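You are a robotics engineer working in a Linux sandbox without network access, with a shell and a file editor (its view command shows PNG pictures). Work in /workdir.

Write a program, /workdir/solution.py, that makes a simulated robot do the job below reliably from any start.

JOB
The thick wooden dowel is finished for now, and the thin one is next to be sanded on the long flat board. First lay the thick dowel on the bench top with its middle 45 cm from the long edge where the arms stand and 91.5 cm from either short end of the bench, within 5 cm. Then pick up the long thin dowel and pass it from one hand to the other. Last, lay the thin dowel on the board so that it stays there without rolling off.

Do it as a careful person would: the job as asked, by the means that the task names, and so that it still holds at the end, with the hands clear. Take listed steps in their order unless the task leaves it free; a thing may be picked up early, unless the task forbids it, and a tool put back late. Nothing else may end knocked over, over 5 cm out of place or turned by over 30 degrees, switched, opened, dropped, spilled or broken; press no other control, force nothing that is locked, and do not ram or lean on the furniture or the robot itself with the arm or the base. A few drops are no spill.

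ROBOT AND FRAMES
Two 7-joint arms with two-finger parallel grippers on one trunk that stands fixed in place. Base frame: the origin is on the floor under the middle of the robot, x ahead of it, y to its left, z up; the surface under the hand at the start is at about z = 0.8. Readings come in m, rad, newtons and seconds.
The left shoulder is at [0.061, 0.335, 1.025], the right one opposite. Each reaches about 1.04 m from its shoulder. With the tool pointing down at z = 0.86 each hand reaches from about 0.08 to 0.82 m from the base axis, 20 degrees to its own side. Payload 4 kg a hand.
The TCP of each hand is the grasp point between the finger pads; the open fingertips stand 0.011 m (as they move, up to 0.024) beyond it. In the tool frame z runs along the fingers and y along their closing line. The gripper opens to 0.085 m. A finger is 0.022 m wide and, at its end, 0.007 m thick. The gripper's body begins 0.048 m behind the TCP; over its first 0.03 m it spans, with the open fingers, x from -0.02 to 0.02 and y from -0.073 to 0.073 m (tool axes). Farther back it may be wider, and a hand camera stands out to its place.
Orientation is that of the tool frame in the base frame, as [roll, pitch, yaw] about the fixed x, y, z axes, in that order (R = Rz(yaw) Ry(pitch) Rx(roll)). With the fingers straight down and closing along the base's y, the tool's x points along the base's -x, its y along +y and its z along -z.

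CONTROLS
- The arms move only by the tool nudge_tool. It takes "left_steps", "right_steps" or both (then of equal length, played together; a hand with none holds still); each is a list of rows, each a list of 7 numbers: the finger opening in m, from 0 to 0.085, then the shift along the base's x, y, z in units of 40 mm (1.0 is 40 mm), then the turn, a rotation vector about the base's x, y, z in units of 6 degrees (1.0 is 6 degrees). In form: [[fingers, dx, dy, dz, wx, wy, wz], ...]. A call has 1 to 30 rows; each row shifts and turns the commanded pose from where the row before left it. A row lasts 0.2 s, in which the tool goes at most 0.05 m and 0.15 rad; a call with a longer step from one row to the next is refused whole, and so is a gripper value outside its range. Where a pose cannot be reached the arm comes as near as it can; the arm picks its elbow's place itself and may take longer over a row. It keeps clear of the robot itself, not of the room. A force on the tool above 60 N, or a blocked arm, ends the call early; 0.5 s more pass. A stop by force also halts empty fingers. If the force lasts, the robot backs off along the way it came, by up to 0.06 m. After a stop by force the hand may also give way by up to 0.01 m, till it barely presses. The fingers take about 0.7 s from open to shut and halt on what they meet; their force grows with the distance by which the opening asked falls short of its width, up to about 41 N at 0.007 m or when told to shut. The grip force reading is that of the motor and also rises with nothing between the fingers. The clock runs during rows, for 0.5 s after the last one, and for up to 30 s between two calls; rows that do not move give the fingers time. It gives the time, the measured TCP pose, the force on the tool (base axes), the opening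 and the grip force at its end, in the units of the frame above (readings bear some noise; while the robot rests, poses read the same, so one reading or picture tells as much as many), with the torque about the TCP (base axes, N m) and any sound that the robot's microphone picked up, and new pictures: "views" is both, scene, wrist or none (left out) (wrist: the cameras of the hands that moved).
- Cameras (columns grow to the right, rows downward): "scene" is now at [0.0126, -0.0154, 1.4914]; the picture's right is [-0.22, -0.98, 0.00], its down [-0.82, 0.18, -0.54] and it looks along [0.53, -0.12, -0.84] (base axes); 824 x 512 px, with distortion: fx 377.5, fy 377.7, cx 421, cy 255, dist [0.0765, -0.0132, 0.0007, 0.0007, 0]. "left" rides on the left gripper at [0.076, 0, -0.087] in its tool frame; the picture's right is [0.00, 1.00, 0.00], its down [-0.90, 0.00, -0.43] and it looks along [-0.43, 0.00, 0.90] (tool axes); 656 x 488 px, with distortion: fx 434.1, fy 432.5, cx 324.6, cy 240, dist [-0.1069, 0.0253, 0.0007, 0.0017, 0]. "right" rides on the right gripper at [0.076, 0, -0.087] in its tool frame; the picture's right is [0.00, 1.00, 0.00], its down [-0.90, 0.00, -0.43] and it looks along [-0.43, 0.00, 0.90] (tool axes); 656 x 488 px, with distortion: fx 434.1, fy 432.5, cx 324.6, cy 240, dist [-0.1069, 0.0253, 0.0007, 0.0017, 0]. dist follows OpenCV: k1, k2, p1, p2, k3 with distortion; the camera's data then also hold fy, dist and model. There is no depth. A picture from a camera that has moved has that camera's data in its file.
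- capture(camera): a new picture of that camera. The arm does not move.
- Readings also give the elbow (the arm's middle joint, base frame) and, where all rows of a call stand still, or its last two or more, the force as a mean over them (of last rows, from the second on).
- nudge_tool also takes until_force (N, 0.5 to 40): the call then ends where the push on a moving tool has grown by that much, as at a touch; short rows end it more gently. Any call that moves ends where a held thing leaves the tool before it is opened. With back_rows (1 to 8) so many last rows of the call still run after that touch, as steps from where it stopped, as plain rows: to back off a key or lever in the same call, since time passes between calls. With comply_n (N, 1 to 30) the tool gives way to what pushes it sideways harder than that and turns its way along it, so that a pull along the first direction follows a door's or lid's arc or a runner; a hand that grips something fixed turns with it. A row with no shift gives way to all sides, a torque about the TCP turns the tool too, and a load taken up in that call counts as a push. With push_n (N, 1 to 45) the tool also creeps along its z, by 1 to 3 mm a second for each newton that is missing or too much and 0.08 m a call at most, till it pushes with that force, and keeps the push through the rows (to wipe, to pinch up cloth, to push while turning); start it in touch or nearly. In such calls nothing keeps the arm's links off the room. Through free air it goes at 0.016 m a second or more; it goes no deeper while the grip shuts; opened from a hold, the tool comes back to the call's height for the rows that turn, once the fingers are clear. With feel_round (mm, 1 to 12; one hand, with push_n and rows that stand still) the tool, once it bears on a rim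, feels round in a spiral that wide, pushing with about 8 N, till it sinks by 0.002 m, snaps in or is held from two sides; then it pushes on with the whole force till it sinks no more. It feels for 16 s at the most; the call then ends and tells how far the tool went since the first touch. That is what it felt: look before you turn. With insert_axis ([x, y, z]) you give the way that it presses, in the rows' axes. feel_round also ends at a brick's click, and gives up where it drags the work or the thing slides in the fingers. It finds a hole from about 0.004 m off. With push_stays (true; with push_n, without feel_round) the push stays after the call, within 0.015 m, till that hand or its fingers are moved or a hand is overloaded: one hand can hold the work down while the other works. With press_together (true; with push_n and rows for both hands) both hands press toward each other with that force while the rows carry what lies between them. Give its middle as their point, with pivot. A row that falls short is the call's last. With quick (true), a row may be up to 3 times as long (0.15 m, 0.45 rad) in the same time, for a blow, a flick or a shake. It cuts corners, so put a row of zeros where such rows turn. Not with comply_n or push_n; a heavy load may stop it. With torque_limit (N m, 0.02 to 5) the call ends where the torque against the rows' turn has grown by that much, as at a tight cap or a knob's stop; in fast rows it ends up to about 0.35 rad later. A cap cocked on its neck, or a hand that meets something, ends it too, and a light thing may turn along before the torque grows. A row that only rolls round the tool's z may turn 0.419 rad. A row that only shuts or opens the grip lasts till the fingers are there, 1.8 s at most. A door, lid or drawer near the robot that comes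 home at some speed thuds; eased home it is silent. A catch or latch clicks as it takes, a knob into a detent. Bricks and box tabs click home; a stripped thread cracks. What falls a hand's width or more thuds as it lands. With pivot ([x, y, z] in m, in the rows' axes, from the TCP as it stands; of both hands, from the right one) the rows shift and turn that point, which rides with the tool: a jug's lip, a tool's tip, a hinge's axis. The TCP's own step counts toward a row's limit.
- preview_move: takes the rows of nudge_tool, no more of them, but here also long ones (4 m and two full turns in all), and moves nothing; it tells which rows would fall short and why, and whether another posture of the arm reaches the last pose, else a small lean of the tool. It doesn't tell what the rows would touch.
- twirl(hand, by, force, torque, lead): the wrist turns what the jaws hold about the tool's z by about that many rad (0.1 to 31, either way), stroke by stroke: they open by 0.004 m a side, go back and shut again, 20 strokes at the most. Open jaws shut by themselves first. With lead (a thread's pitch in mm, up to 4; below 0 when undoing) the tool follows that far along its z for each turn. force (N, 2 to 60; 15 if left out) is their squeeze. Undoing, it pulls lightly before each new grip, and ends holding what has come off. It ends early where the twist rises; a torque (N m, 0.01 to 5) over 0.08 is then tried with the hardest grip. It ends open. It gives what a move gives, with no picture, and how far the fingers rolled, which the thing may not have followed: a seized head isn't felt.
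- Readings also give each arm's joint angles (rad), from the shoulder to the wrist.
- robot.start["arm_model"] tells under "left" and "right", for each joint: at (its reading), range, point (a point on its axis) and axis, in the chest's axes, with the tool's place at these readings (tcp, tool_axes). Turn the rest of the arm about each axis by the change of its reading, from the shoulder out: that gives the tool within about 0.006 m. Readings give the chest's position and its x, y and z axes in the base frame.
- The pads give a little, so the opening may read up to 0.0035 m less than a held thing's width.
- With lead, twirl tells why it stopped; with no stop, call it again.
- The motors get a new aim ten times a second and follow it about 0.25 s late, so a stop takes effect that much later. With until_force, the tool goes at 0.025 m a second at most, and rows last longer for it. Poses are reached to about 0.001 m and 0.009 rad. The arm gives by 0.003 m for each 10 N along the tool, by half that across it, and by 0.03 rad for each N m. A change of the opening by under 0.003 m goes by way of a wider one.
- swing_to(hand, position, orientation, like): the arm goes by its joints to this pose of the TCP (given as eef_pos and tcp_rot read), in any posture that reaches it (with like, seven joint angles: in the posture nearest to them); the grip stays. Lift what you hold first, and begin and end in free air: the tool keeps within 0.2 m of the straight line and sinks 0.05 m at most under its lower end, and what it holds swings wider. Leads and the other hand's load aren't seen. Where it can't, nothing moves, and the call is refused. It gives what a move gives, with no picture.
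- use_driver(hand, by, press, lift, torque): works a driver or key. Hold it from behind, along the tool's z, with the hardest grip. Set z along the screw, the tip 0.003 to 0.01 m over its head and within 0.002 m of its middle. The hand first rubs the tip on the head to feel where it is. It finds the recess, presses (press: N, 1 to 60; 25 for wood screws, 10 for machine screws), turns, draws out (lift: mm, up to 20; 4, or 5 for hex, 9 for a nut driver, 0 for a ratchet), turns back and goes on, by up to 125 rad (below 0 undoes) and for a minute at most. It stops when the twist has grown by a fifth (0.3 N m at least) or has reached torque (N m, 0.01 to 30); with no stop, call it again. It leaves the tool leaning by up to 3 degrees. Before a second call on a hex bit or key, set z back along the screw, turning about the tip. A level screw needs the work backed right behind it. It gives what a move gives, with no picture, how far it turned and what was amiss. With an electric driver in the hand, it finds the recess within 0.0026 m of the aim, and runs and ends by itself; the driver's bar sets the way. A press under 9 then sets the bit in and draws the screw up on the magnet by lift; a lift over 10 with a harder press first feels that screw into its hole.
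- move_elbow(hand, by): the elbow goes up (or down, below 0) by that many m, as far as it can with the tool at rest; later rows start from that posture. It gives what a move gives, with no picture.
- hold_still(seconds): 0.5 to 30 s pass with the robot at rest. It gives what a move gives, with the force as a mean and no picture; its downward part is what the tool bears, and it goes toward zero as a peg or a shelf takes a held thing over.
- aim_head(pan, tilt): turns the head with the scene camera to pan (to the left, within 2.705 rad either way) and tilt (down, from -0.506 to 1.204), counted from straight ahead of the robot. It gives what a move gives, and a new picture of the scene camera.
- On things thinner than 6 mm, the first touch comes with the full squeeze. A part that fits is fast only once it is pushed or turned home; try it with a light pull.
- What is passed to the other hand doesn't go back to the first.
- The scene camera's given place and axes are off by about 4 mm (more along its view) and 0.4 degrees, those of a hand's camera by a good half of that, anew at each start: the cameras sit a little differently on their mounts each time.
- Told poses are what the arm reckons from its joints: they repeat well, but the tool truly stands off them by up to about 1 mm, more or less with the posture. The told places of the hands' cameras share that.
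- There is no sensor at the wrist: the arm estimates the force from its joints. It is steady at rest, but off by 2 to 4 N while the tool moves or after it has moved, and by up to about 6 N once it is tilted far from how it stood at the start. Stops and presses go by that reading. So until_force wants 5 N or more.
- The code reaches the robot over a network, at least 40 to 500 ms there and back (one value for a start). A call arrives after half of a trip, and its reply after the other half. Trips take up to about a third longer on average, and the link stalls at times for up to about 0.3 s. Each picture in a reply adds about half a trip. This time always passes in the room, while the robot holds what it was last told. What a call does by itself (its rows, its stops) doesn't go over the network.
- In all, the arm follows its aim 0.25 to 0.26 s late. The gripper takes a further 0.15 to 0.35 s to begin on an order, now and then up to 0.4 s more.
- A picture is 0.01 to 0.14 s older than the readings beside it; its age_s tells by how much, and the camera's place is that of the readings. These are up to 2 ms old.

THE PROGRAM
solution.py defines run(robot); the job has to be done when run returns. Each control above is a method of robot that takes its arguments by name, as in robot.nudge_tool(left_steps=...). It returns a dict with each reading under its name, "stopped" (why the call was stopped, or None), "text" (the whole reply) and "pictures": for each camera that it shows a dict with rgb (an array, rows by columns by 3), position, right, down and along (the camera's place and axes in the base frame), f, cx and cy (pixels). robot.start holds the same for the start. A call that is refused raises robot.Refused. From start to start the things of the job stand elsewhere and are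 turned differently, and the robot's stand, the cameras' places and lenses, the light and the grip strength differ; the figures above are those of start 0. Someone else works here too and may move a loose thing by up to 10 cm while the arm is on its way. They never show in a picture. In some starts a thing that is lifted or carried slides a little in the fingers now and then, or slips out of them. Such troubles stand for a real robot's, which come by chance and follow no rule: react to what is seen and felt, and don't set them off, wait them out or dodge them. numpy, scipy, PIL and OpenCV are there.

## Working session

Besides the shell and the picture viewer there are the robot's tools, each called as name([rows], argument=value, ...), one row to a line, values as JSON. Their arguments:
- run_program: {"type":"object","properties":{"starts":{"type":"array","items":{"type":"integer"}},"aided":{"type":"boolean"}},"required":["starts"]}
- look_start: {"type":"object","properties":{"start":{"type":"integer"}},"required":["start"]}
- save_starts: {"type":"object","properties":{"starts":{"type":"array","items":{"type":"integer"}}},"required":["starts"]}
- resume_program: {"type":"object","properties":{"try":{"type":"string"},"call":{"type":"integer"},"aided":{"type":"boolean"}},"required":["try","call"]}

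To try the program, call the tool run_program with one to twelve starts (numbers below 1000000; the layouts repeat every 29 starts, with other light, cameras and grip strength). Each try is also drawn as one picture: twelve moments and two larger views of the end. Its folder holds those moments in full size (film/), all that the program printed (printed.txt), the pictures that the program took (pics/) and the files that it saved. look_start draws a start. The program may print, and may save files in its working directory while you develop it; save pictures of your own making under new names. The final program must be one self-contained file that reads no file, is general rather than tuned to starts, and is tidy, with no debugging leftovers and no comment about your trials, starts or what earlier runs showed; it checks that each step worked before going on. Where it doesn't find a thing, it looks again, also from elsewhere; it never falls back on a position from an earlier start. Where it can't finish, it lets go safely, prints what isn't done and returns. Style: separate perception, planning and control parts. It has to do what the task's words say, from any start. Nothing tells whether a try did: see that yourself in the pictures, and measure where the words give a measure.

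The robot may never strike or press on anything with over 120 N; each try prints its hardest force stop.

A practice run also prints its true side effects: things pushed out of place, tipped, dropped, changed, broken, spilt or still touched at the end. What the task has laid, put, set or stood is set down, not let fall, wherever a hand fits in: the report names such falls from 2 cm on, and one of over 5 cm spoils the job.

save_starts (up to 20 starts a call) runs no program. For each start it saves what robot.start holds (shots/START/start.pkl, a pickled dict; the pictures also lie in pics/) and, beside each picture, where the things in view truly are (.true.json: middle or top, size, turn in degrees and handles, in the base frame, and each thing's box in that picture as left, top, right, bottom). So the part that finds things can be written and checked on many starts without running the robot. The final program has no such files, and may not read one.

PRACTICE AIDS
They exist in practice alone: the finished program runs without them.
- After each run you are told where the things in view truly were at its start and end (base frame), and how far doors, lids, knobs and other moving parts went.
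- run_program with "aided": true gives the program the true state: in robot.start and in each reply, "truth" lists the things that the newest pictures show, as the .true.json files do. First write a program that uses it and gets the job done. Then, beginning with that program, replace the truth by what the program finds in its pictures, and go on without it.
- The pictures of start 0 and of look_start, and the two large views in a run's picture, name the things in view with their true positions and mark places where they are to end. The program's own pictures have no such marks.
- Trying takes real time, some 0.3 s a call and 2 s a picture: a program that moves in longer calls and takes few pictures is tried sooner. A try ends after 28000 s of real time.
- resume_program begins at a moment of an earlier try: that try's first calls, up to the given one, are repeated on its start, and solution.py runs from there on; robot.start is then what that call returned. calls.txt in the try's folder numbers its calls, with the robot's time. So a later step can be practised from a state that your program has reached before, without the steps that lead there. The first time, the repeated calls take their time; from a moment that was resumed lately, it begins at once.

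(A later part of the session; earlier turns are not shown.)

```bash
cd /workdir; cat > mont.py <<'E'
import sys,cv2,numpy as np
def montage(files,out,cols=3,w=660):
    ims=[]
    for f in files:
        im=cv2.imread(f) if isinstance(f,str) else f
        h=int(im.shape[0]*w/im.shape[1])
        im=cv2.resize(im,(w,h),interpolation=cv2.INTER_AREA)
        if isinstance(f,str): cv2.putText(im,f[-34:],(4,14),0,0.45,(0,255,255),1)
        ims.append(im)
    H=max(i.shape[0] for i in ims)
    ims=[np.pad(i,((0,H-i.shape[0]),(0,0),(0,0))) for i in ims]
    while len(ims)%cols: ims.append(np.zeros_like(ims[0]))
    cv2.imwrite(out,np.vstack([np.hstack(ims[i:i+cols]) for i in range(0,len(ims),cols)]))
if __name__=='__main__':
    montage(sys.argv[4:],sys.argv[1],int(sys.argv[2]),int(sys.argv[3]))
E
mkdir -p v; python3 mont.py v/m1.png 3 660 shots/{1,2,3,5,7,9,12,15,20,25,26,28}/pics/000_scene.png
python3 - <<'E'
import pickle
for i in range(29):
    s=pickle.load(open(f'/workdir/shots/{i}/start.pkl','rb'))
    print(i,[(c,p['rgb'].shape[:2],p['f'],p.get('model'),p.get('dist',[0])[0]) for c,p in s['pictures'].items()], s['left_tcp_rot'], s['chest axes'][0])
E
```

```text
0 [('scene', (512, 824), 377.5, 'radial', np.float64(0.0765)), ('right', (488, 656), 434.1, 'radial', np.float64(-0.1069)), ('left', (488, 656), 434.1, 'radial', np.float64(-0.1069))] [3.142, -0.002, -3.14] [1.0, 0.0004, 0.0]
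1 [('scene', (512, 824), 336.5, 'radial', np.float64(0.0765)), ('right', (488, 656), 434.1, 'radial', np.float64(-0.1069)), ('left', (488, 656), 434.1, 'radial', np.float64(-0.1069))] [3.14, 0.0, -3.14] [1.0, 0.0, 0.0]
2 [('scene', (512, 824), 285.3, 'radial', np.float64(0.0765)), ('right', (488, 656), 434.1, 'radial', np.float64(-0.1069)), ('left', (488, 656), 434.1, 'radial', np.float64(-0.1069))] [-3.141, -0.002, -3.142] [1.0, 0.0004, 0.0]
3 [('scene', (512, 824), 324.7, 'radial', np.float64(0.0765)), ('right', (488, 656), 434.1, 'radial', np.float64(-0.1069)), ('left', (488, 656), 434.1, 'radial', np.float64(-0.1069))] [3.142, 0.0, -3.14] [1.0, 0.0004, 0.0]
4 [('scene', (512, 824), 404.8, 'radial', np.float64(0.0765)), ('right', (488, 656), 434.1, 'radial', np.float64(-0.1069)), ('left', (488, 656), 434.1, 'radial', np.float64(-0.1069))] [3.141, 0.0, -3.141] [1.0, 0.0004, 0.0]
5 [('scene', (512, 824), 314.6, 'radial', np.float64(0.0765)), ('right', (488, 656), 434.1, 'radial', np.float64(-0.1069)), ('left', (488, 656), 434.1, 'radial', np.float64(-0.1069))] [-3.141, 0.0, -3.141] [1.0, 0.0004, 0.0]
6 [('scene', (512, 824), 388.4, 'radial', np.float64(0.0765)), ('right', (488, 656), 434.1, 'radial', np.float64(-0.1069)), ('left', (488, 656), 434.1, 'radial', np.float64(-0.1069))] [3.141, 0.0, -3.141] [1.0, 0.0004, 0.0]
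7 [('scene', (512, 824), 372.4, 'radial', np.float64(0.0765)), ('right', (488, 656), 434.1, 'radial', np.float64(-0.1069)), ('left', (488, 656), 434.1, 'radial', np.float64(-0.1069))] [-3.142, -0.003, -3.138] [1.0, 0.0004, 0.0]
8 [('scene', (512, 824), 298.7, 'radial', np.float64(0.0765)), ('right', (488, 656), 434.1, 'radial', np.float64(-0.1069)), ('left', (488, 656), 434.1, 'radial', np.float64(-0.1069))] [-3.142, 0.002, -3.14] [1.0, 0.0004, 0.0]
9 [('scene', (512, 824), 371.5, 'radial', np.float64(0.0765)), ('right', (488, 656), 434.1, 'radial', np.float64(-0.1069)), ('left', (488, 656), 434.1, 'radial', np.float64(-0.1069))] [3.141, 0.002, -3.14] [1.0, 0.0004, 0.0]
10 [('scene', (512, 824), 302.7, 'radial', np.float64(0.0765)), ('right', (488, 656), 434.1, 'radial', np.float64(-0.1069)), ('left', (488, 656), 434.1, 'radial', np.float64(-0.1069))] [-3.142, 0.0, 3.142] [1.0, 0.0004, 0.0]
11 [('scene', (512, 824), 320.3, 'radial', np.float64(0.0765)), ('right', (488, 656), 434.1, 'radial', np.float64(-0.1069)), ('left', (488, 656), 434.1, 'radial', np.float64(-0.1069))] [-3.14, 0.002, -3.14] [1.0, 0.0004, 0.0]
12 [('scene', (512, 824), 380.4, 'radial', np.float64(0.0765)), ('right', (488, 656), 434.1, 'radial', np.float64(-0.1069)), ('left', (488, 656), 434.1, 'radial', np.float64(-0.1069))] [-3.141, 0.0, -3.141] [1.0, 0.0004, 0.0]
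13 [('scene', (512, 824), 292.8, 'radial', np.float64(0.0765)), ('right', (488, 656), 434.1, 'radial', np.float64(-0.1069)), ('left', (488, 656), 434.1, 'radial', np.float64(-0.1069))] [3.141, 0.0, 3.142] [1.0, 0.0004, 0.0]
14 [('scene', (512, 824), 376.4, 'radial', np.float64(0.0765)), ('right', (488, 656), 434.1, 'radial', np.float64(-0.1069)), ('left', (488, 656), 434.1, 'radial', np.float64(-0.1069))] [-3.141, 0.002, -3.138] [1.0, 0.0, 0.0]
15 [('scene', (512, 824), 389.8, 'radial', np.float64(0.0765)), ('right', (488, 656), 434.1, 'radial', np.float64(-0.1069)), ('left', (488, 656), 434.1, 'radial', np.float64(-0.1069))] [3.141, 0.0, 3.141] [1.0, 0.0, 0.0]
16 [('scene', (512, 824), 338.4, 'radial', np.float64(0.0765)), ('right', (488, 656), 434.1, 'radial', np.float64(-0.1069)), ('left', (488, 656), 434.1, 'radial', np.float64(-0.1069))] [-3.142, 0.0, -3.14] [1.0, 0.0004, 0.0]
17 [('scene', (512, 824), 329.3, 'radial', np.float64(0.0765)), ('right', (488, 656), 434.1, 'radial', np.float64(-0.1069)), ('left', (488, 656), 434.1, 'radial', np.float64(-0.1069))] [-3.142, 0.0, 3.141] [1.0, 0.0004, 0.0]
18 [('scene', (512, 824), 292.6, 'radial', np.float64(0.0765)), ('right', (488, 656), 434.1, 'radial', np.float64(-0.1069)), ('left', (488, 656), 434.1, 'radial', np.float64(-0.1069))] [-3.14, 0.0, -3.142] [1.0, 0.0004, 0.0]
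19 [('scene', (512, 824), 317.7, 'radial', np.float64(0.0765)), ('right', (488, 656), 434.1, 'radial', np.float64(-0.1069)), ('left', (488, 656), 434.1, 'radial', np.float64(-0.1069))] [-3.142, 0.0, 3.14] [1.0, 0.0, 0.0]
20 [('scene', (512, 824), 400.9, 'radial', np.float64(0.0765)), ('right', (488, 656), 434.1, 'radial', np.float64(-0.1069)), ('left', (488, 656), 434.1, 'radial', np.float64(-0.1069))] [-3.14, 0.002, 3.141] [1.0, 0.0, 0.0]
21 [('scene', (512, 824), 308.8, 'radial', np.float64(0.0765)), ('right', (488, 656), 434.1, 'radial', np.float64(-0.1069)), ('left', (488, 656), 434.1, 'radial', np.float64(-0.1069))] [-3.141, 0.0, 3.136] [1.0, 0.0, 0.0]
22 [('scene', (512, 824), 380.7, 'radial', np.float64(0.0765)), ('right', (488, 656), 434.1, 'radial', np.float64(-0.1069)), ('left', (488, 656), 434.1, 'radial', np.float64(-0.1069))] [-3.14, 0.0, 3.142] [1.0, 0.0004, 0.0]
23 [('scene', (512, 824), 315.6, 'radial', np.float64(0.0765)), ('right', (488, 656), 434.1, 'radial', np.float64(-0.1069)), ('left', (488, 656), 434.1, 'radial', np.float64(-0.1069))] [3.142, -0.001, -3.142] [1.0, 0.0, 0.0]
24 [('scene', (512, 824), 287.0, 'radial', np.float64(0.0765)), ('right', (488, 656), 434.1, 'radial', np.float64(-0.1069)), ('left', (488, 656), 434.1, 'radial', np.float64(-0.1069))] [3.142, 0.0, -3.141] [1.0, 0.0004, 0.0]
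25 [('scene', (512, 824), 298.4, 'radial', np.float64(0.0765)), ('right', (488, 656), 434.1, 'radial', np.float64(-0.1069)), ('left', (488, 656), 434.1, 'radial', np.float64(-0.1069))] [3.142, 0.0, 3.141] [1.0, 0.0004, 0.0]
26 [('scene', (512, 824), 299.1, 'radial', np.float64(0.0765)), ('right', (488, 656), 434.1, 'radial', np.float64(-0.1069)), ('left', (488, 656), 434.1, 'radial', np.float64(-0.1069))] [-3.14, 0.0, -3.142] [1.0, 0.0004, 0.0]
27 [('scene', (512, 824), 289.9, 'radial', np.float64(0.0765)), ('right', (488, 656), 434.1, 'radial', np.float64(-0.1069)), ('left', (488, 656), 434.1, 'radial', np.float64(-0.1069))] [3.14, -0.002, -3.14] [1.0, 0.0004, 0.0]
28 [('scene', (512, 824), 275.4, 'radial', np.float64(0.0765)), ('right', (488, 656), 434.1, 'radial', np.float64(-0.1069)), ('left', (488, 656), 434.1, 'radial', np.float64(-0.1069))] [3.142, 0.002, -3.14] [1.0, 0.0004, 0.0]
```

View /workdir/v/m1.png

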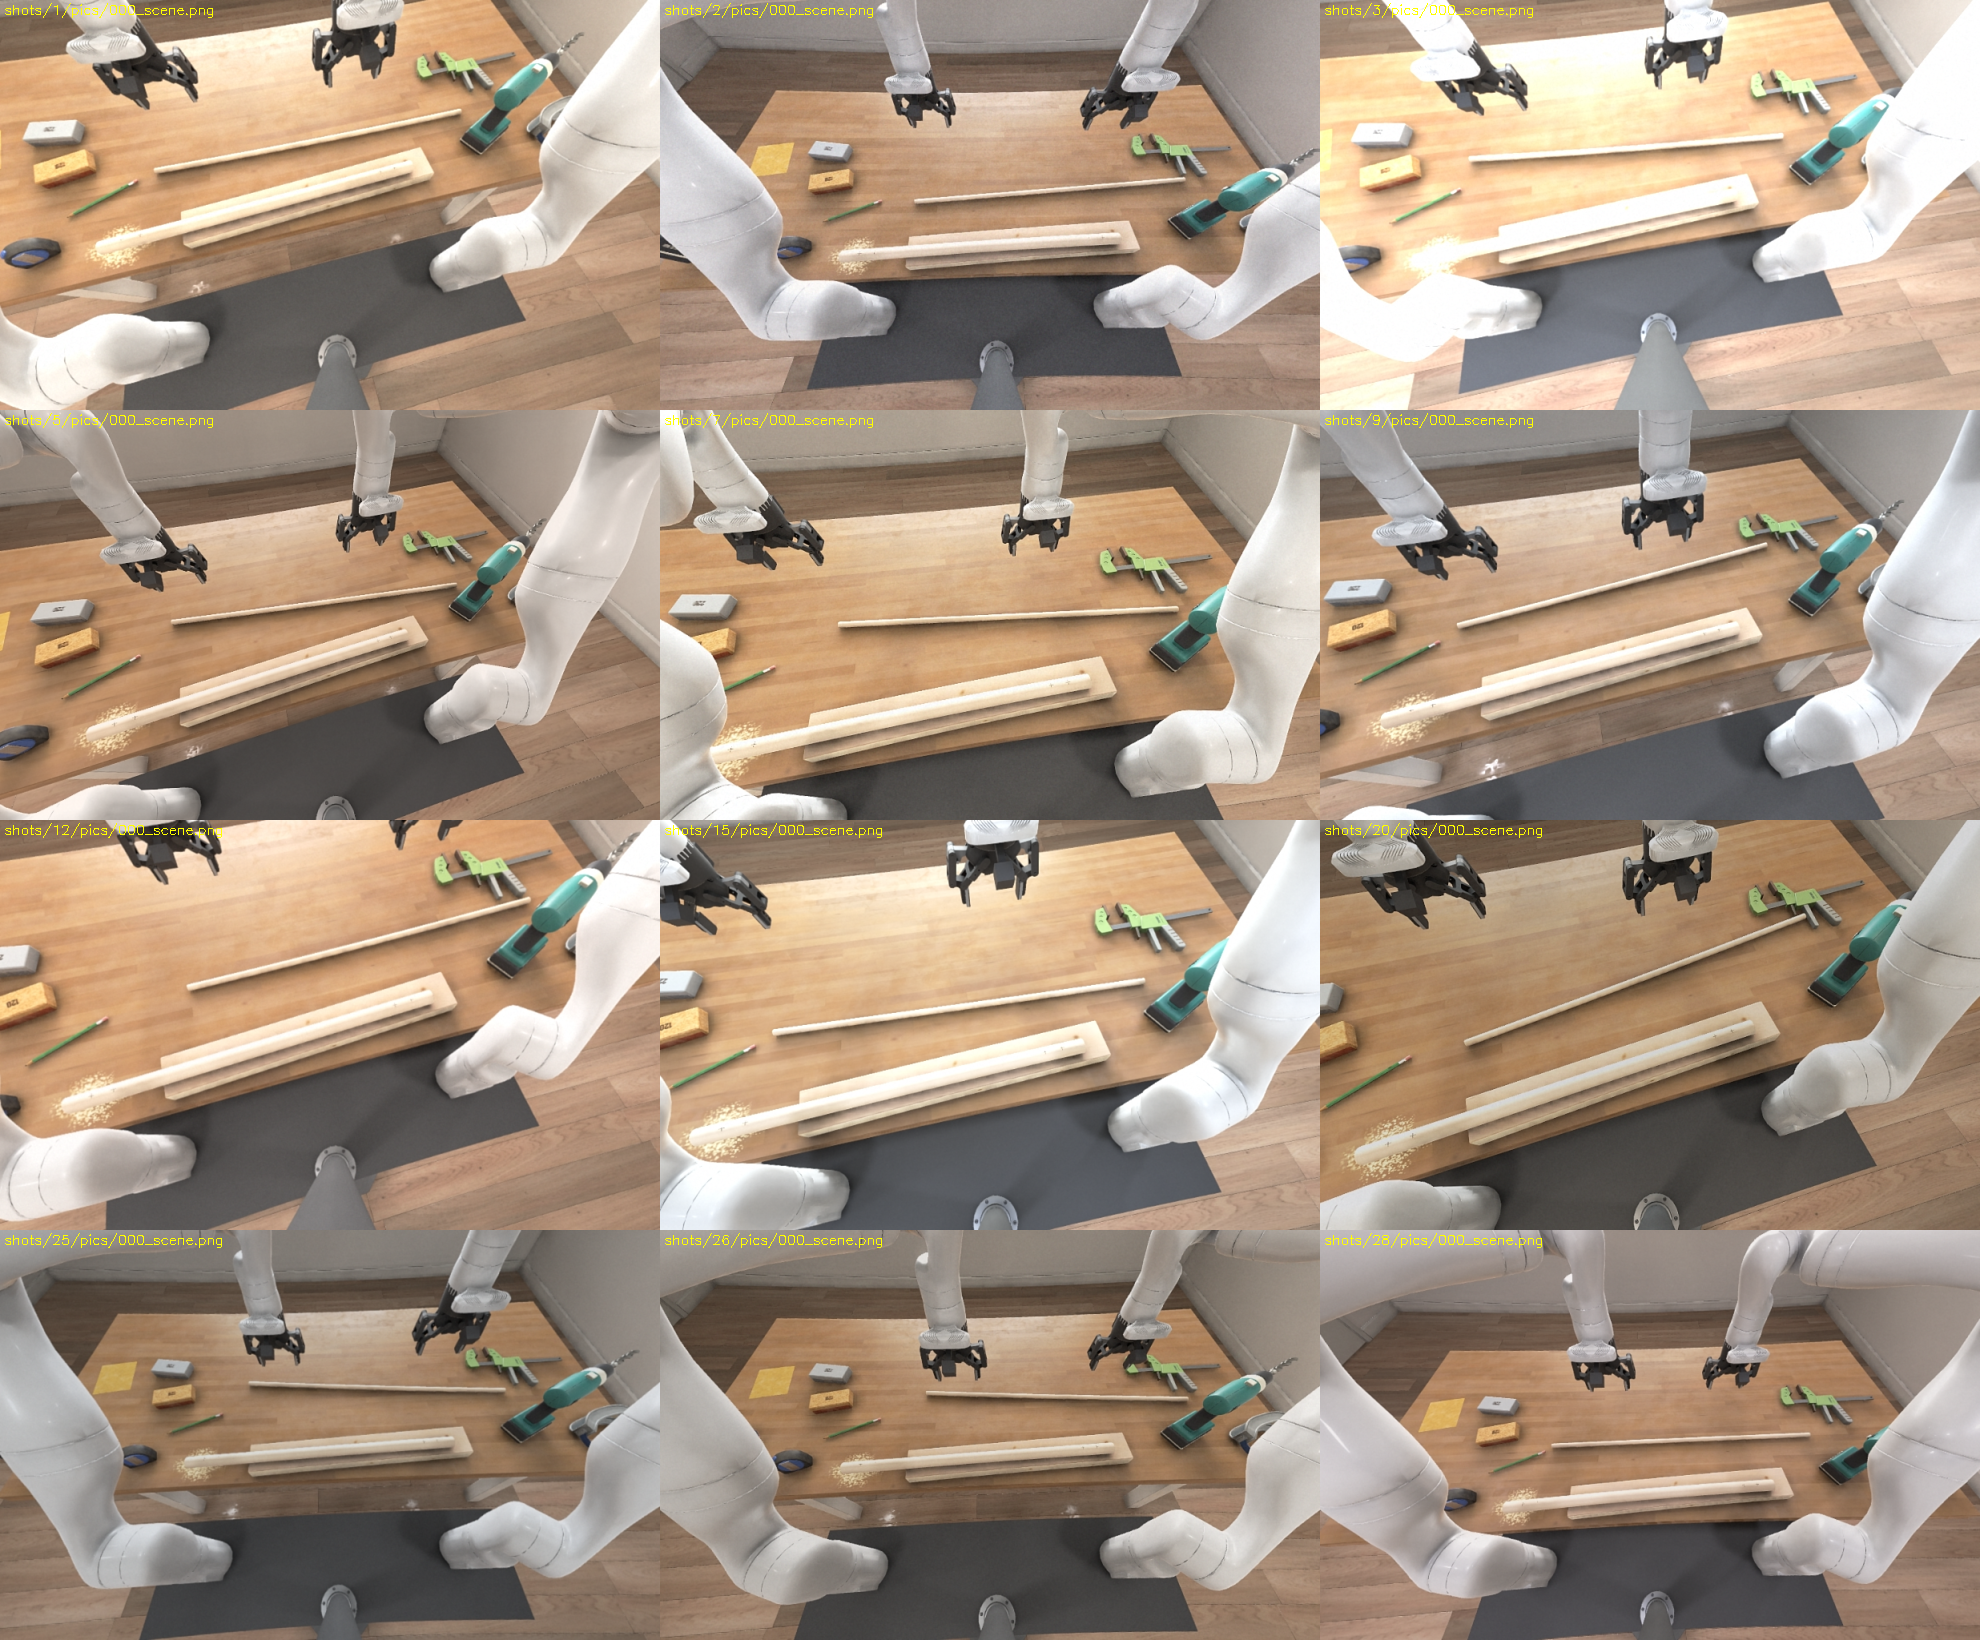

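```bash
cd /workdir; cat > geo.py <<'E'
import numpy as np,cv2,pickle,json
def project(pic,P):
    d=np.asarray(P,float)-pic['position']
    z=d@pic['along']; zz=np.maximum(z,1e-6)
    x=d@pic['right']/zz; y=d@pic['down']/zz
    k1,k2,p1,p2,k3=pic.get('dist',np.zeros(5))
    r2=x*x+y*y
    g=1+r2*(k1+r2*(k2+r2*k3))
    u=pic['f']*(x*g+2*p1*x*y+p2*(r2+2*x*x))+pic['cx']
    v=pic.get('fy',pic['f'])*(y*g+p1*(r2+2*y*y)+2*p2*x*y)+pic['cy']
    H,W=pic['rgb'].shape[:2]
    ok=(z>0.02)&(r2<3.5)&(u>=0)&(u<=W-1)&(v>=0)&(v<=H-1)
    return u,v,ok
def ortho(pic,z,x0=0.0,x1=1.0,y0=-1.1,y1=1.2,res=0.002):
    X,Y=np.meshgrid(np.arange(x1,x0,-res),np.arange(y1,y0,-res),indexing='ij')
    u,v,ok=project(pic,np.stack([X,Y,np.full_like(X,z)],-1))
    im=cv2.remap(pic['rgb'],u.astype('f4'),v.astype('f4'),cv2.INTER_LINEAR)
    im[~ok]=0
    return im
def start(i): return pickle.load(open(f'/workdir/shots/{i}/start.pkl','rb'))
def truth(i):
    T={}
    for c in ['scene','left','right']:
        for t in json.load(open(f'/workdir/shots/{i}/pics/000_{c}.true.json'))['things']: T[t['name']]=t
    return T
E
python3 - <<'E'
from geo import *
from mont import montage
ims=[]
for i in [0,2,3,28]:
    s=start(i);T=truth(i)
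    im=ortho(s['pictures']['scene'],0.8)[...,::-1].copy()
    c=T['bench top']['top']
    for dx in (-.29,.31):
        for dy in (-.915,.915):
            cv2.circle(im,(int((1.2-c[1]-dy)/.002),int((1-c[0]-dx)/.002)),3,(0,0,255),-1)
    ims.append(im)
montage(ims,'v/o.png',2,1000)
E
python3 mont.py v/m2.png 6 330 shots/{1,2,3,4,5,6,7,8,9,10,11,12,13,14,15,16,17,18}/pics/000_left.png  shots/{1,2,3,4,5,6,7,8,9,10,11,12}/pics/000_right.png
```

```text
(no output)
```

View /workdir/v/o.png

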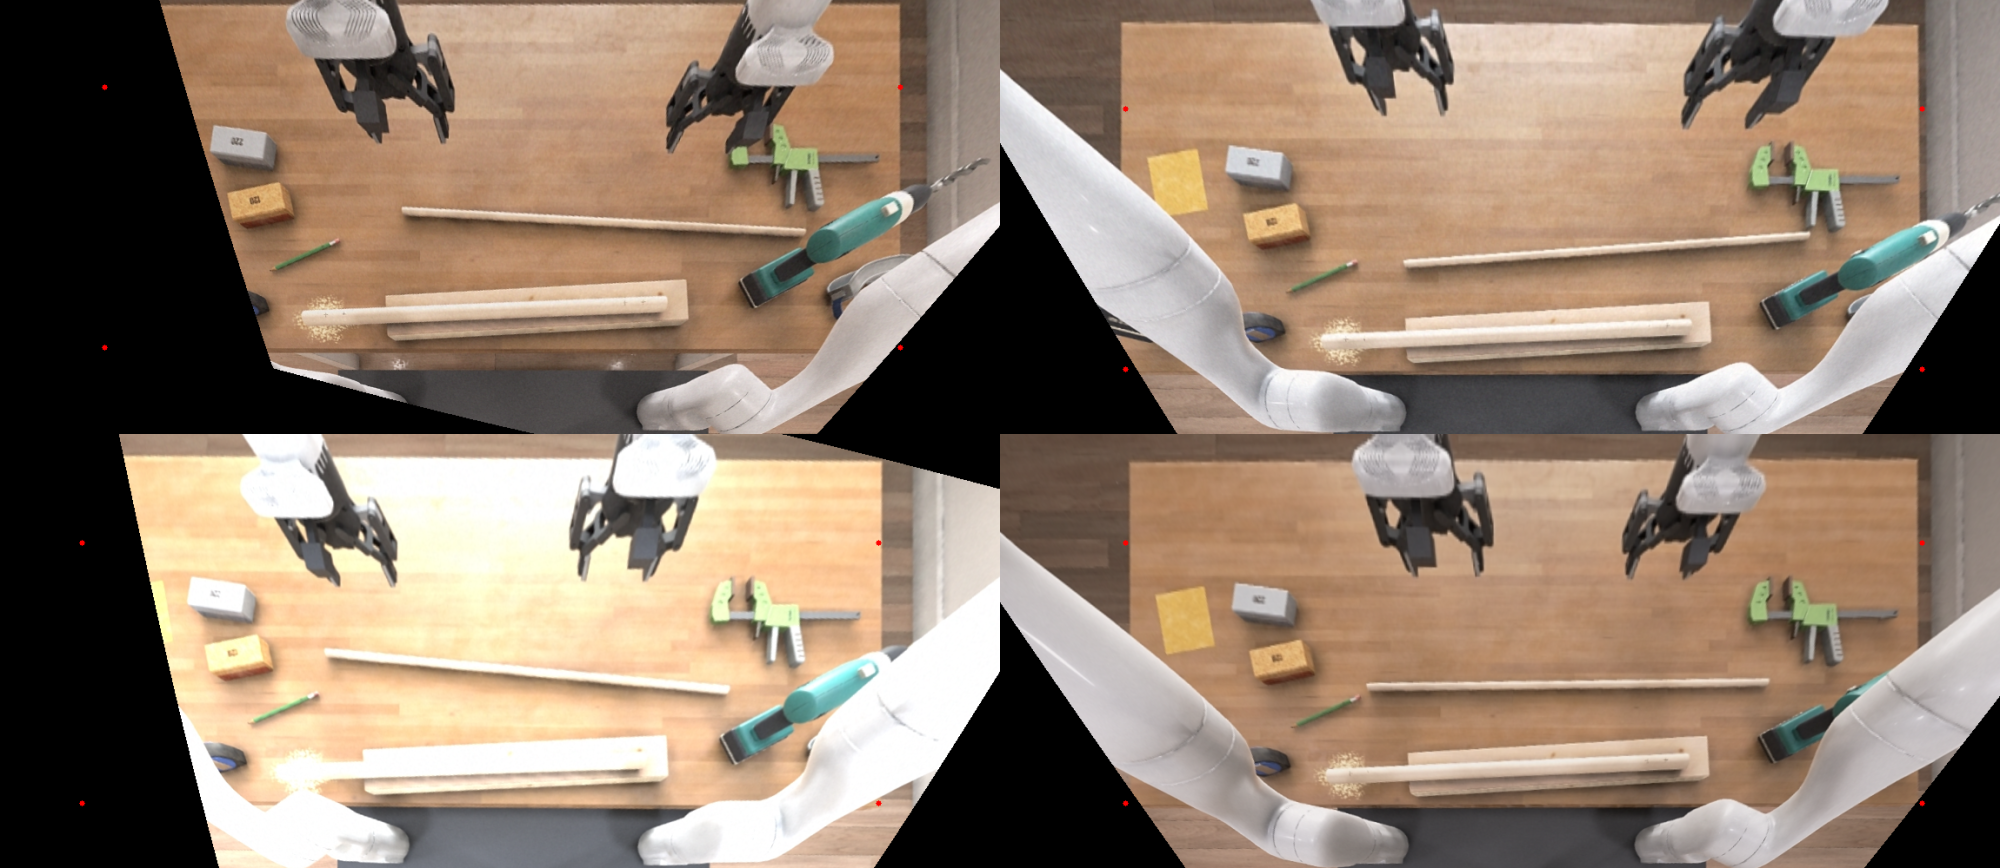

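View /workdir/v/m2.png

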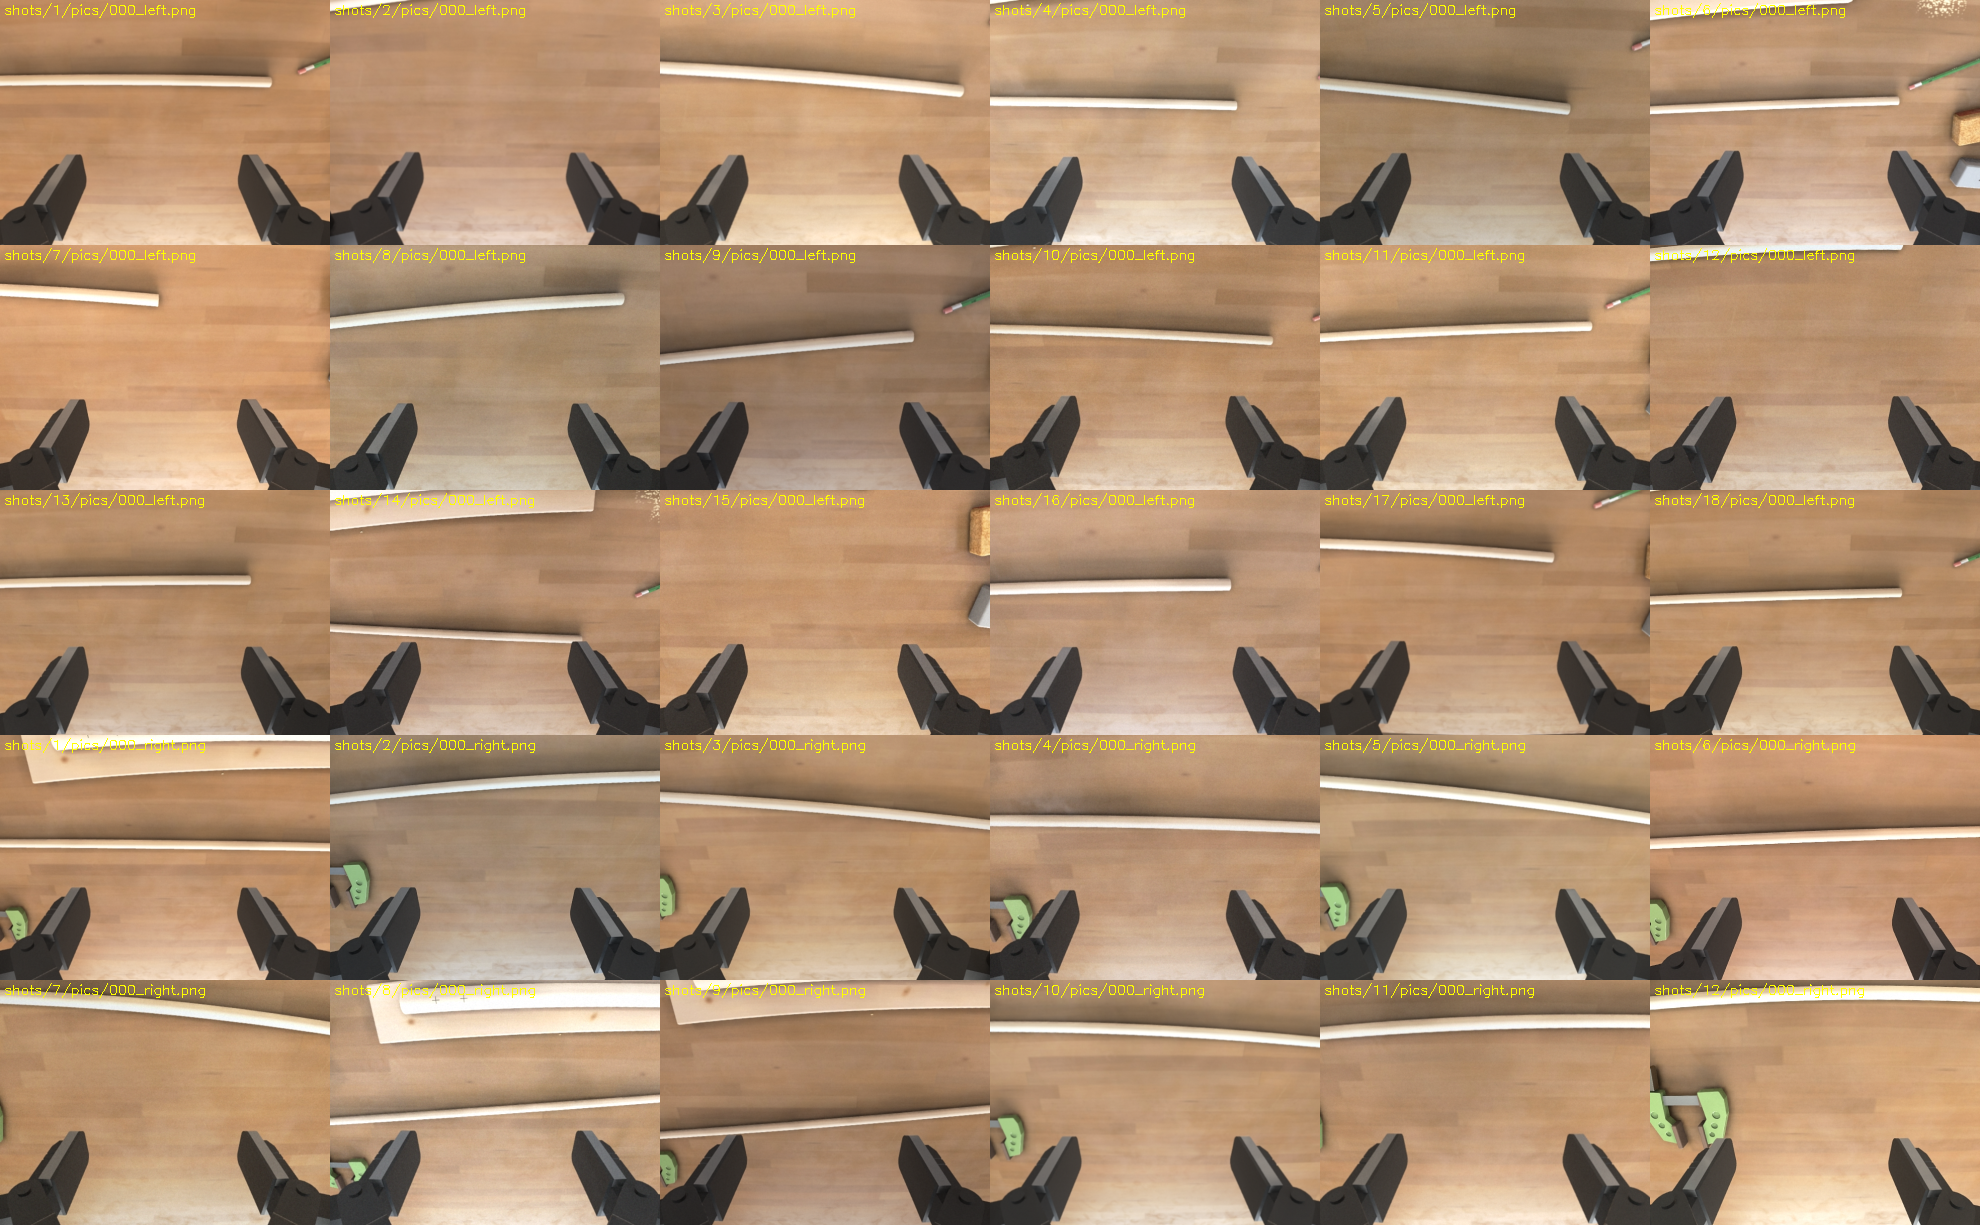

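```bash
cd /workdir; cat > ctl.py <<'E'
import numpy as np
from scipy.spatial.transform import Rotation as Rot
def down(yaw): return Rot.from_euler('xyz',[np.pi,0,yaw])
class C:
    def __init__(s,robot):
        s.robot=robot; s.r=robot.start; s.g={'left':.085,'right':.085}
    def pos(s,h): return np.array(s.r[h+'_eef_pos'])
    def rot(s,h): return Rot.from_euler('xyz',s.r[h+'_tcp_rot'])
    def rows(s,h,p,R,n):
        d=np.array(p)-s.pos(h); w=(R*s.rot(h).inv()).as_rotvec() if not np.isscalar(R) else np.array([0,0,R])
        t=np.diff((1-np.cos(np.linspace(0,np.pi,n+1)))/2)*.6+.4/n
        return [[s.g[h],*(d*k/.04),*(w*k/np.radians(6))] for k in t]
    def n(s,h,p,R,v=.045):
        d=np.linalg.norm(np.array(p)-s.pos(h)); w=(R*s.rot(h).inv()).magnitude() if not np.isscalar(R) else abs(R)
        return max(2,int(np.ceil(1.36*max(d/v,w/.145))))
    def move(s,v=.045,views=None,kw={},**t):
        n=max(s.n(h,*a,v) for h,a in t.items())
        rows={h+'_steps':s.rows(h,*a,n) for h,a in t.items()}
        for i in range(0,n,30):
            k=dict(kw)
            if views and i+30>=n:k['views']=views
            s.r=s.robot.nudge_tool(**{a:b[i:i+30] for a,b in rows.items()},**k)
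        s.show(*t)
    def grip(s,h,g,n=1,views=None):
        s.g[h]=g
        s.r=s.robot.nudge_tool(**{h+'_steps':[[g,0,0,0,0,0,0]]*n},**({'views':views} if views else {})); s.show(h)
    def show(s,*hs):
        for h in hs: print(s.r['time'],h,s.r[h+'_eef_pos'],s.r[h+'_tcp_rot'],'F',s.r[h+'_contact_force'],'M',s.r[h+'_moment'],'w',s.r[h+'_width'],s.r[h+'_gripper_force'],'q',s.r[h+'_joint angles'],s.r['stopped'])
E
cp ctl.py solution.py; cat >> solution.py <<'E'
def run(robot):
    c=C(robot)
    for pan in (0.55,-0.55,0):
        r=robot.aim_head(pan=pan,tilt=0.95)
    print(r['text'])
    print(robot.capture(camera='left').keys())
    c.move(left=([.45,.25,1.05],1.5*np.pi),right=([.45,-.25,1.05],-1.5*np.pi),views='both')
    print(c.r['text'])
    c.move(left=([.45,.08,.93],down(np.pi/2)),right=([.45,-.08,.93],down(-np.pi/2)),views='both')
    for d in (.02,.04,.06,.08,.1):
        print(d,robot.preview_move(left_steps=[[.085,0,-d/.04,0,0,0,0]])['text'])
    c.move(left=([.65,.2,.87],down(np.pi/2)),right=([.65,-.2,.87],down(-np.pi/2)),views='both')
    for g in (0.06,0.032,0.016,0.0):
      for h in ('left','right'):
        c.grip(h,g,3)
        p=c.pos(h)
        c.move(**{h:([p[0],p[1],.835],c.rot(h))})
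        c.move(v=.002,kw={'until_force':6},**{h:([p[0],p[1],.81],c.rot(h))})
        print(c.r['text'].split('\n')[0:2])
        c.move(**{h:([p[0],p[1],.85],c.rot(h))})
    c.grip('left',.085);c.grip('right',.085)
    for x,y,z in [(.216,.128,.87),(.216,.028,.87),(.16,0,.87),(.16,-.1,.87),(.72,0,.83),(.7,-.1,.83),(.5,-.3,.83),(.5,.3,.83)]:
        for h in ('left','right'):
            d=(np.array([x,y,z])-c.pos(h))/.04
            o='right' if h=='left' else 'left'
            e=(np.array([.45,.45 if o=='left' else -.45,1.1])-c.pos(o))/.04
            print(h,x,y,z,robot.preview_move(**{h+'_steps':[[.085,0,0,0,0,0,0],[.085,*d,0,0,0]],o+'_steps':[[.085,*e,0,0,0],[.085,0,0,0,0,0,0]]})['text'])
E
```

```text
(no output)
```

run_program(starts=[0], aided=true)

```text
start 0: the program ran to its end; ended at 92 s after 63 calls; force stops 0; side effects: none; picture: runs/003_start0/film.png
truly, at the start (base frame, m): thick four-spot dowel middle [0.266, 0.078, 0.854], turned 92.0 degrees; bench top top [0.49, 0.045, 0.8], turned 90.0 degrees; thin dowel middle [0.489, -0.183, 0.808], turned -93.0 degrees; backer board top top [0.281, -0.032, 0.838], turned 93.0 degrees; cordless drill middle [0.349, -0.558, 0.936], turned -62.0 degrees; drill speed switch middle [0.357, -0.572, 1.028], slid to 0.0 (shut 0.0, open 0.014); backer board middle [0.281, -0.032, 0.819], turned 93.0 degrees; battery pack middle [0.348, -0.556, 0.823], turned -62.0 degrees; spare bar clamp release lever middle [0.596, -0.574, 0.81], turned to -0.0 degrees (shut 0.0, open 22.0); drill chuck middle [0.406, -0.665, 0.996], turned to 0.0 degrees (shut 0.0, open 360.0); spare bar clamp middle [0.663, -0.638, 0.811], turned -80.0 degrees; spare bar clamp trigger middle [0.569, -0.609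, 0.811], turned to -0.0 degrees (shut 0.0, open 24.0); spare bar clamp sliding jaw middle [0.616, -0.621, 0.811], slid to 0.035 (shut 0.0, open 0.155); pencil middle [0.415, 0.5, 0.804], turned 114.0 degrees
truly, at the end (base frame, m): thick four-spot dowel middle [0.266, 0.078, 0.854], turned 92.0 degrees; bench top top [0.49, 0.045, 0.8], turned 90.0 degrees; thin dowel middle [0.489, -0.183, 0.808], turned -93.0 degrees; backer board top top [0.281, -0.032, 0.838], turned 93.0 degrees; spare bar clamp middle [0.663, -0.638, 0.811], turned -80.0 degrees; spare bar clamp release lever middle [0.596, -0.574, 0.81], turned to -0.0 degrees (shut 0.0, open 22.0); pencil middle [0.415, 0.5, 0.804], turned 114.0 degrees; backer board middle [0.281, -0.032, 0.819], turned 93.0 degrees; spare bar clamp trigger middle [0.569, -0.609, 0.811], turned to -0.0 degrees (shut 0.0, open 24.0); spare bar clamp sliding jaw middle [0.616, -0.621, 0.811], slid to 0.035 (shut 0.0, open 0.155); fine sanding block middle [0.65, 0.63, 0.816], turned 82.0 degrees
truly, parts that move: drill speed switch slides from 0 (shut) to 14 (open) mm: 0 at the start, 0 to 0 on the way, 0 at the end; spare bar clamp release lever turns from 0 (shut) to 22 (open) degrees: -0 at the start, -0 to -0 on the way, -0 at the end; drill chuck turns from 0 (shut) to 360 (open) degrees: 0 at the start, 0 to 0 on the way, 0 at the end; spare bar clamp trigger turns from 0 (shut) to 24 (open) degrees: -0 at the start, -0 to -0 on the way, -0 at the end; spare bar clamp sliding jaw slides from 0 (shut) to 155 (open) mm: 35 at the start, 35 to 35 on the way, 35 at the end
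 in row 11 (right hand): the force on the tool changed by as much as was asked; the commanded pose now lies on the row's line, as far along as the tool got
['time: 82.5', 'left_eef_pos: [0.6478, 0.1987, 0.8498]']
83.7 right [0.6503, -0.2005, 0.8495] [3.14, 0.005, -1.571] F [-0.7, -0.7, -0.8] M [0.06, -0.14, -0.08] w 0.0 30.7 q [0.075, 0.894, -0.293, 1.143, 0.244, 1.136, -1.937] None
85.7 left [0.6479, 0.1986, 0.8498] [3.141, -0.002, 1.572] F [-0.5, -1.6, 0.7] M [0.38, -0.03, 0.09] w 0.0852 0.1 q [0.344, 0.869, 0.264, 1.169, -0.222, 1.129, -1.649] None
87.4 right [0.6505, -0.2006, 0.8495] [3.14, 0.005, -1.571] F [-1.2, -1.2, -1.1] M [0.18, -0.14, -0.07] w 0.0848 0.1 q [0.075, 0.895, -0.293, 1.143, 0.244, 1.138, -1.936] None
left 0.216 0.128 0.87 every row is in reach
right 0.216 0.128 0.87 every row is in reach
left 0.216 0.028 0.87 every row is in reach
right 0.216 0.028 0.87 every row is in reach
left 0.16 0 0.87 every row is in reach
right 0.16 0 0.87 every row is in reach
left 0.16 -0.1 0.87 every row is in reach
right 0.16 -0.1 0.87 every row is in reach
left 0.72 0 0.83 left hand would fall short: row 2 (row 2: joint 4 at its end (1 is at the shoulder); short by 0.012 m and 0.0 rad; no clear posture reaches the last pose from here; it does with the tool turned by [0.0, -0.262, 0.0] rad about the base axes)
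right 0.72 0 0.83 right hand would fall short: row 2 (row 2: joint 4 at its end (1 is at the shoulder); short by 0.012 m and 0.0 rad; no clear posture reaches the last pose from here; it does with the tool turned by [0.0, -0.262, 0.0] rad about the base axes)
left 0.7 -0.1 0.83 left hand would fall short: row 2 (row 2: joint 4 at its end (1 is at the shoulder); short by 0.065 m and 0.0 rad; no clear posture reaches the last pose from here; it does with the tool turned by [0.0, -0.524, 0.0] rad about the base axes)
right 0.7 -0.1 0.83 every row is in reach
left 0.5 -0.3 0.83 left hand would fall short: row 2 (row 2: joint 4 at its end (1 is at the shoulder); short by 0.069 m and 0.0 rad; no clear posture reaches the last pose from here; it does with the tool turned by [-0.367, -0.367, 0.0] rad about the base axes)
right 0.5 -0.3 0.83 every row is in reach
left 0.5 0.3 0.83 every row is in reach
right 0.5 0.3 0.83 right hand would fall short: row 2 (row 2: joint 4 at its end (1 is at the shoulder); short by 0.068 m and 0.0 rad; no clear posture reaches the last pose from here; it does with the tool turned by [0.524, 0.0, 0.0] rad about the base axes)
```

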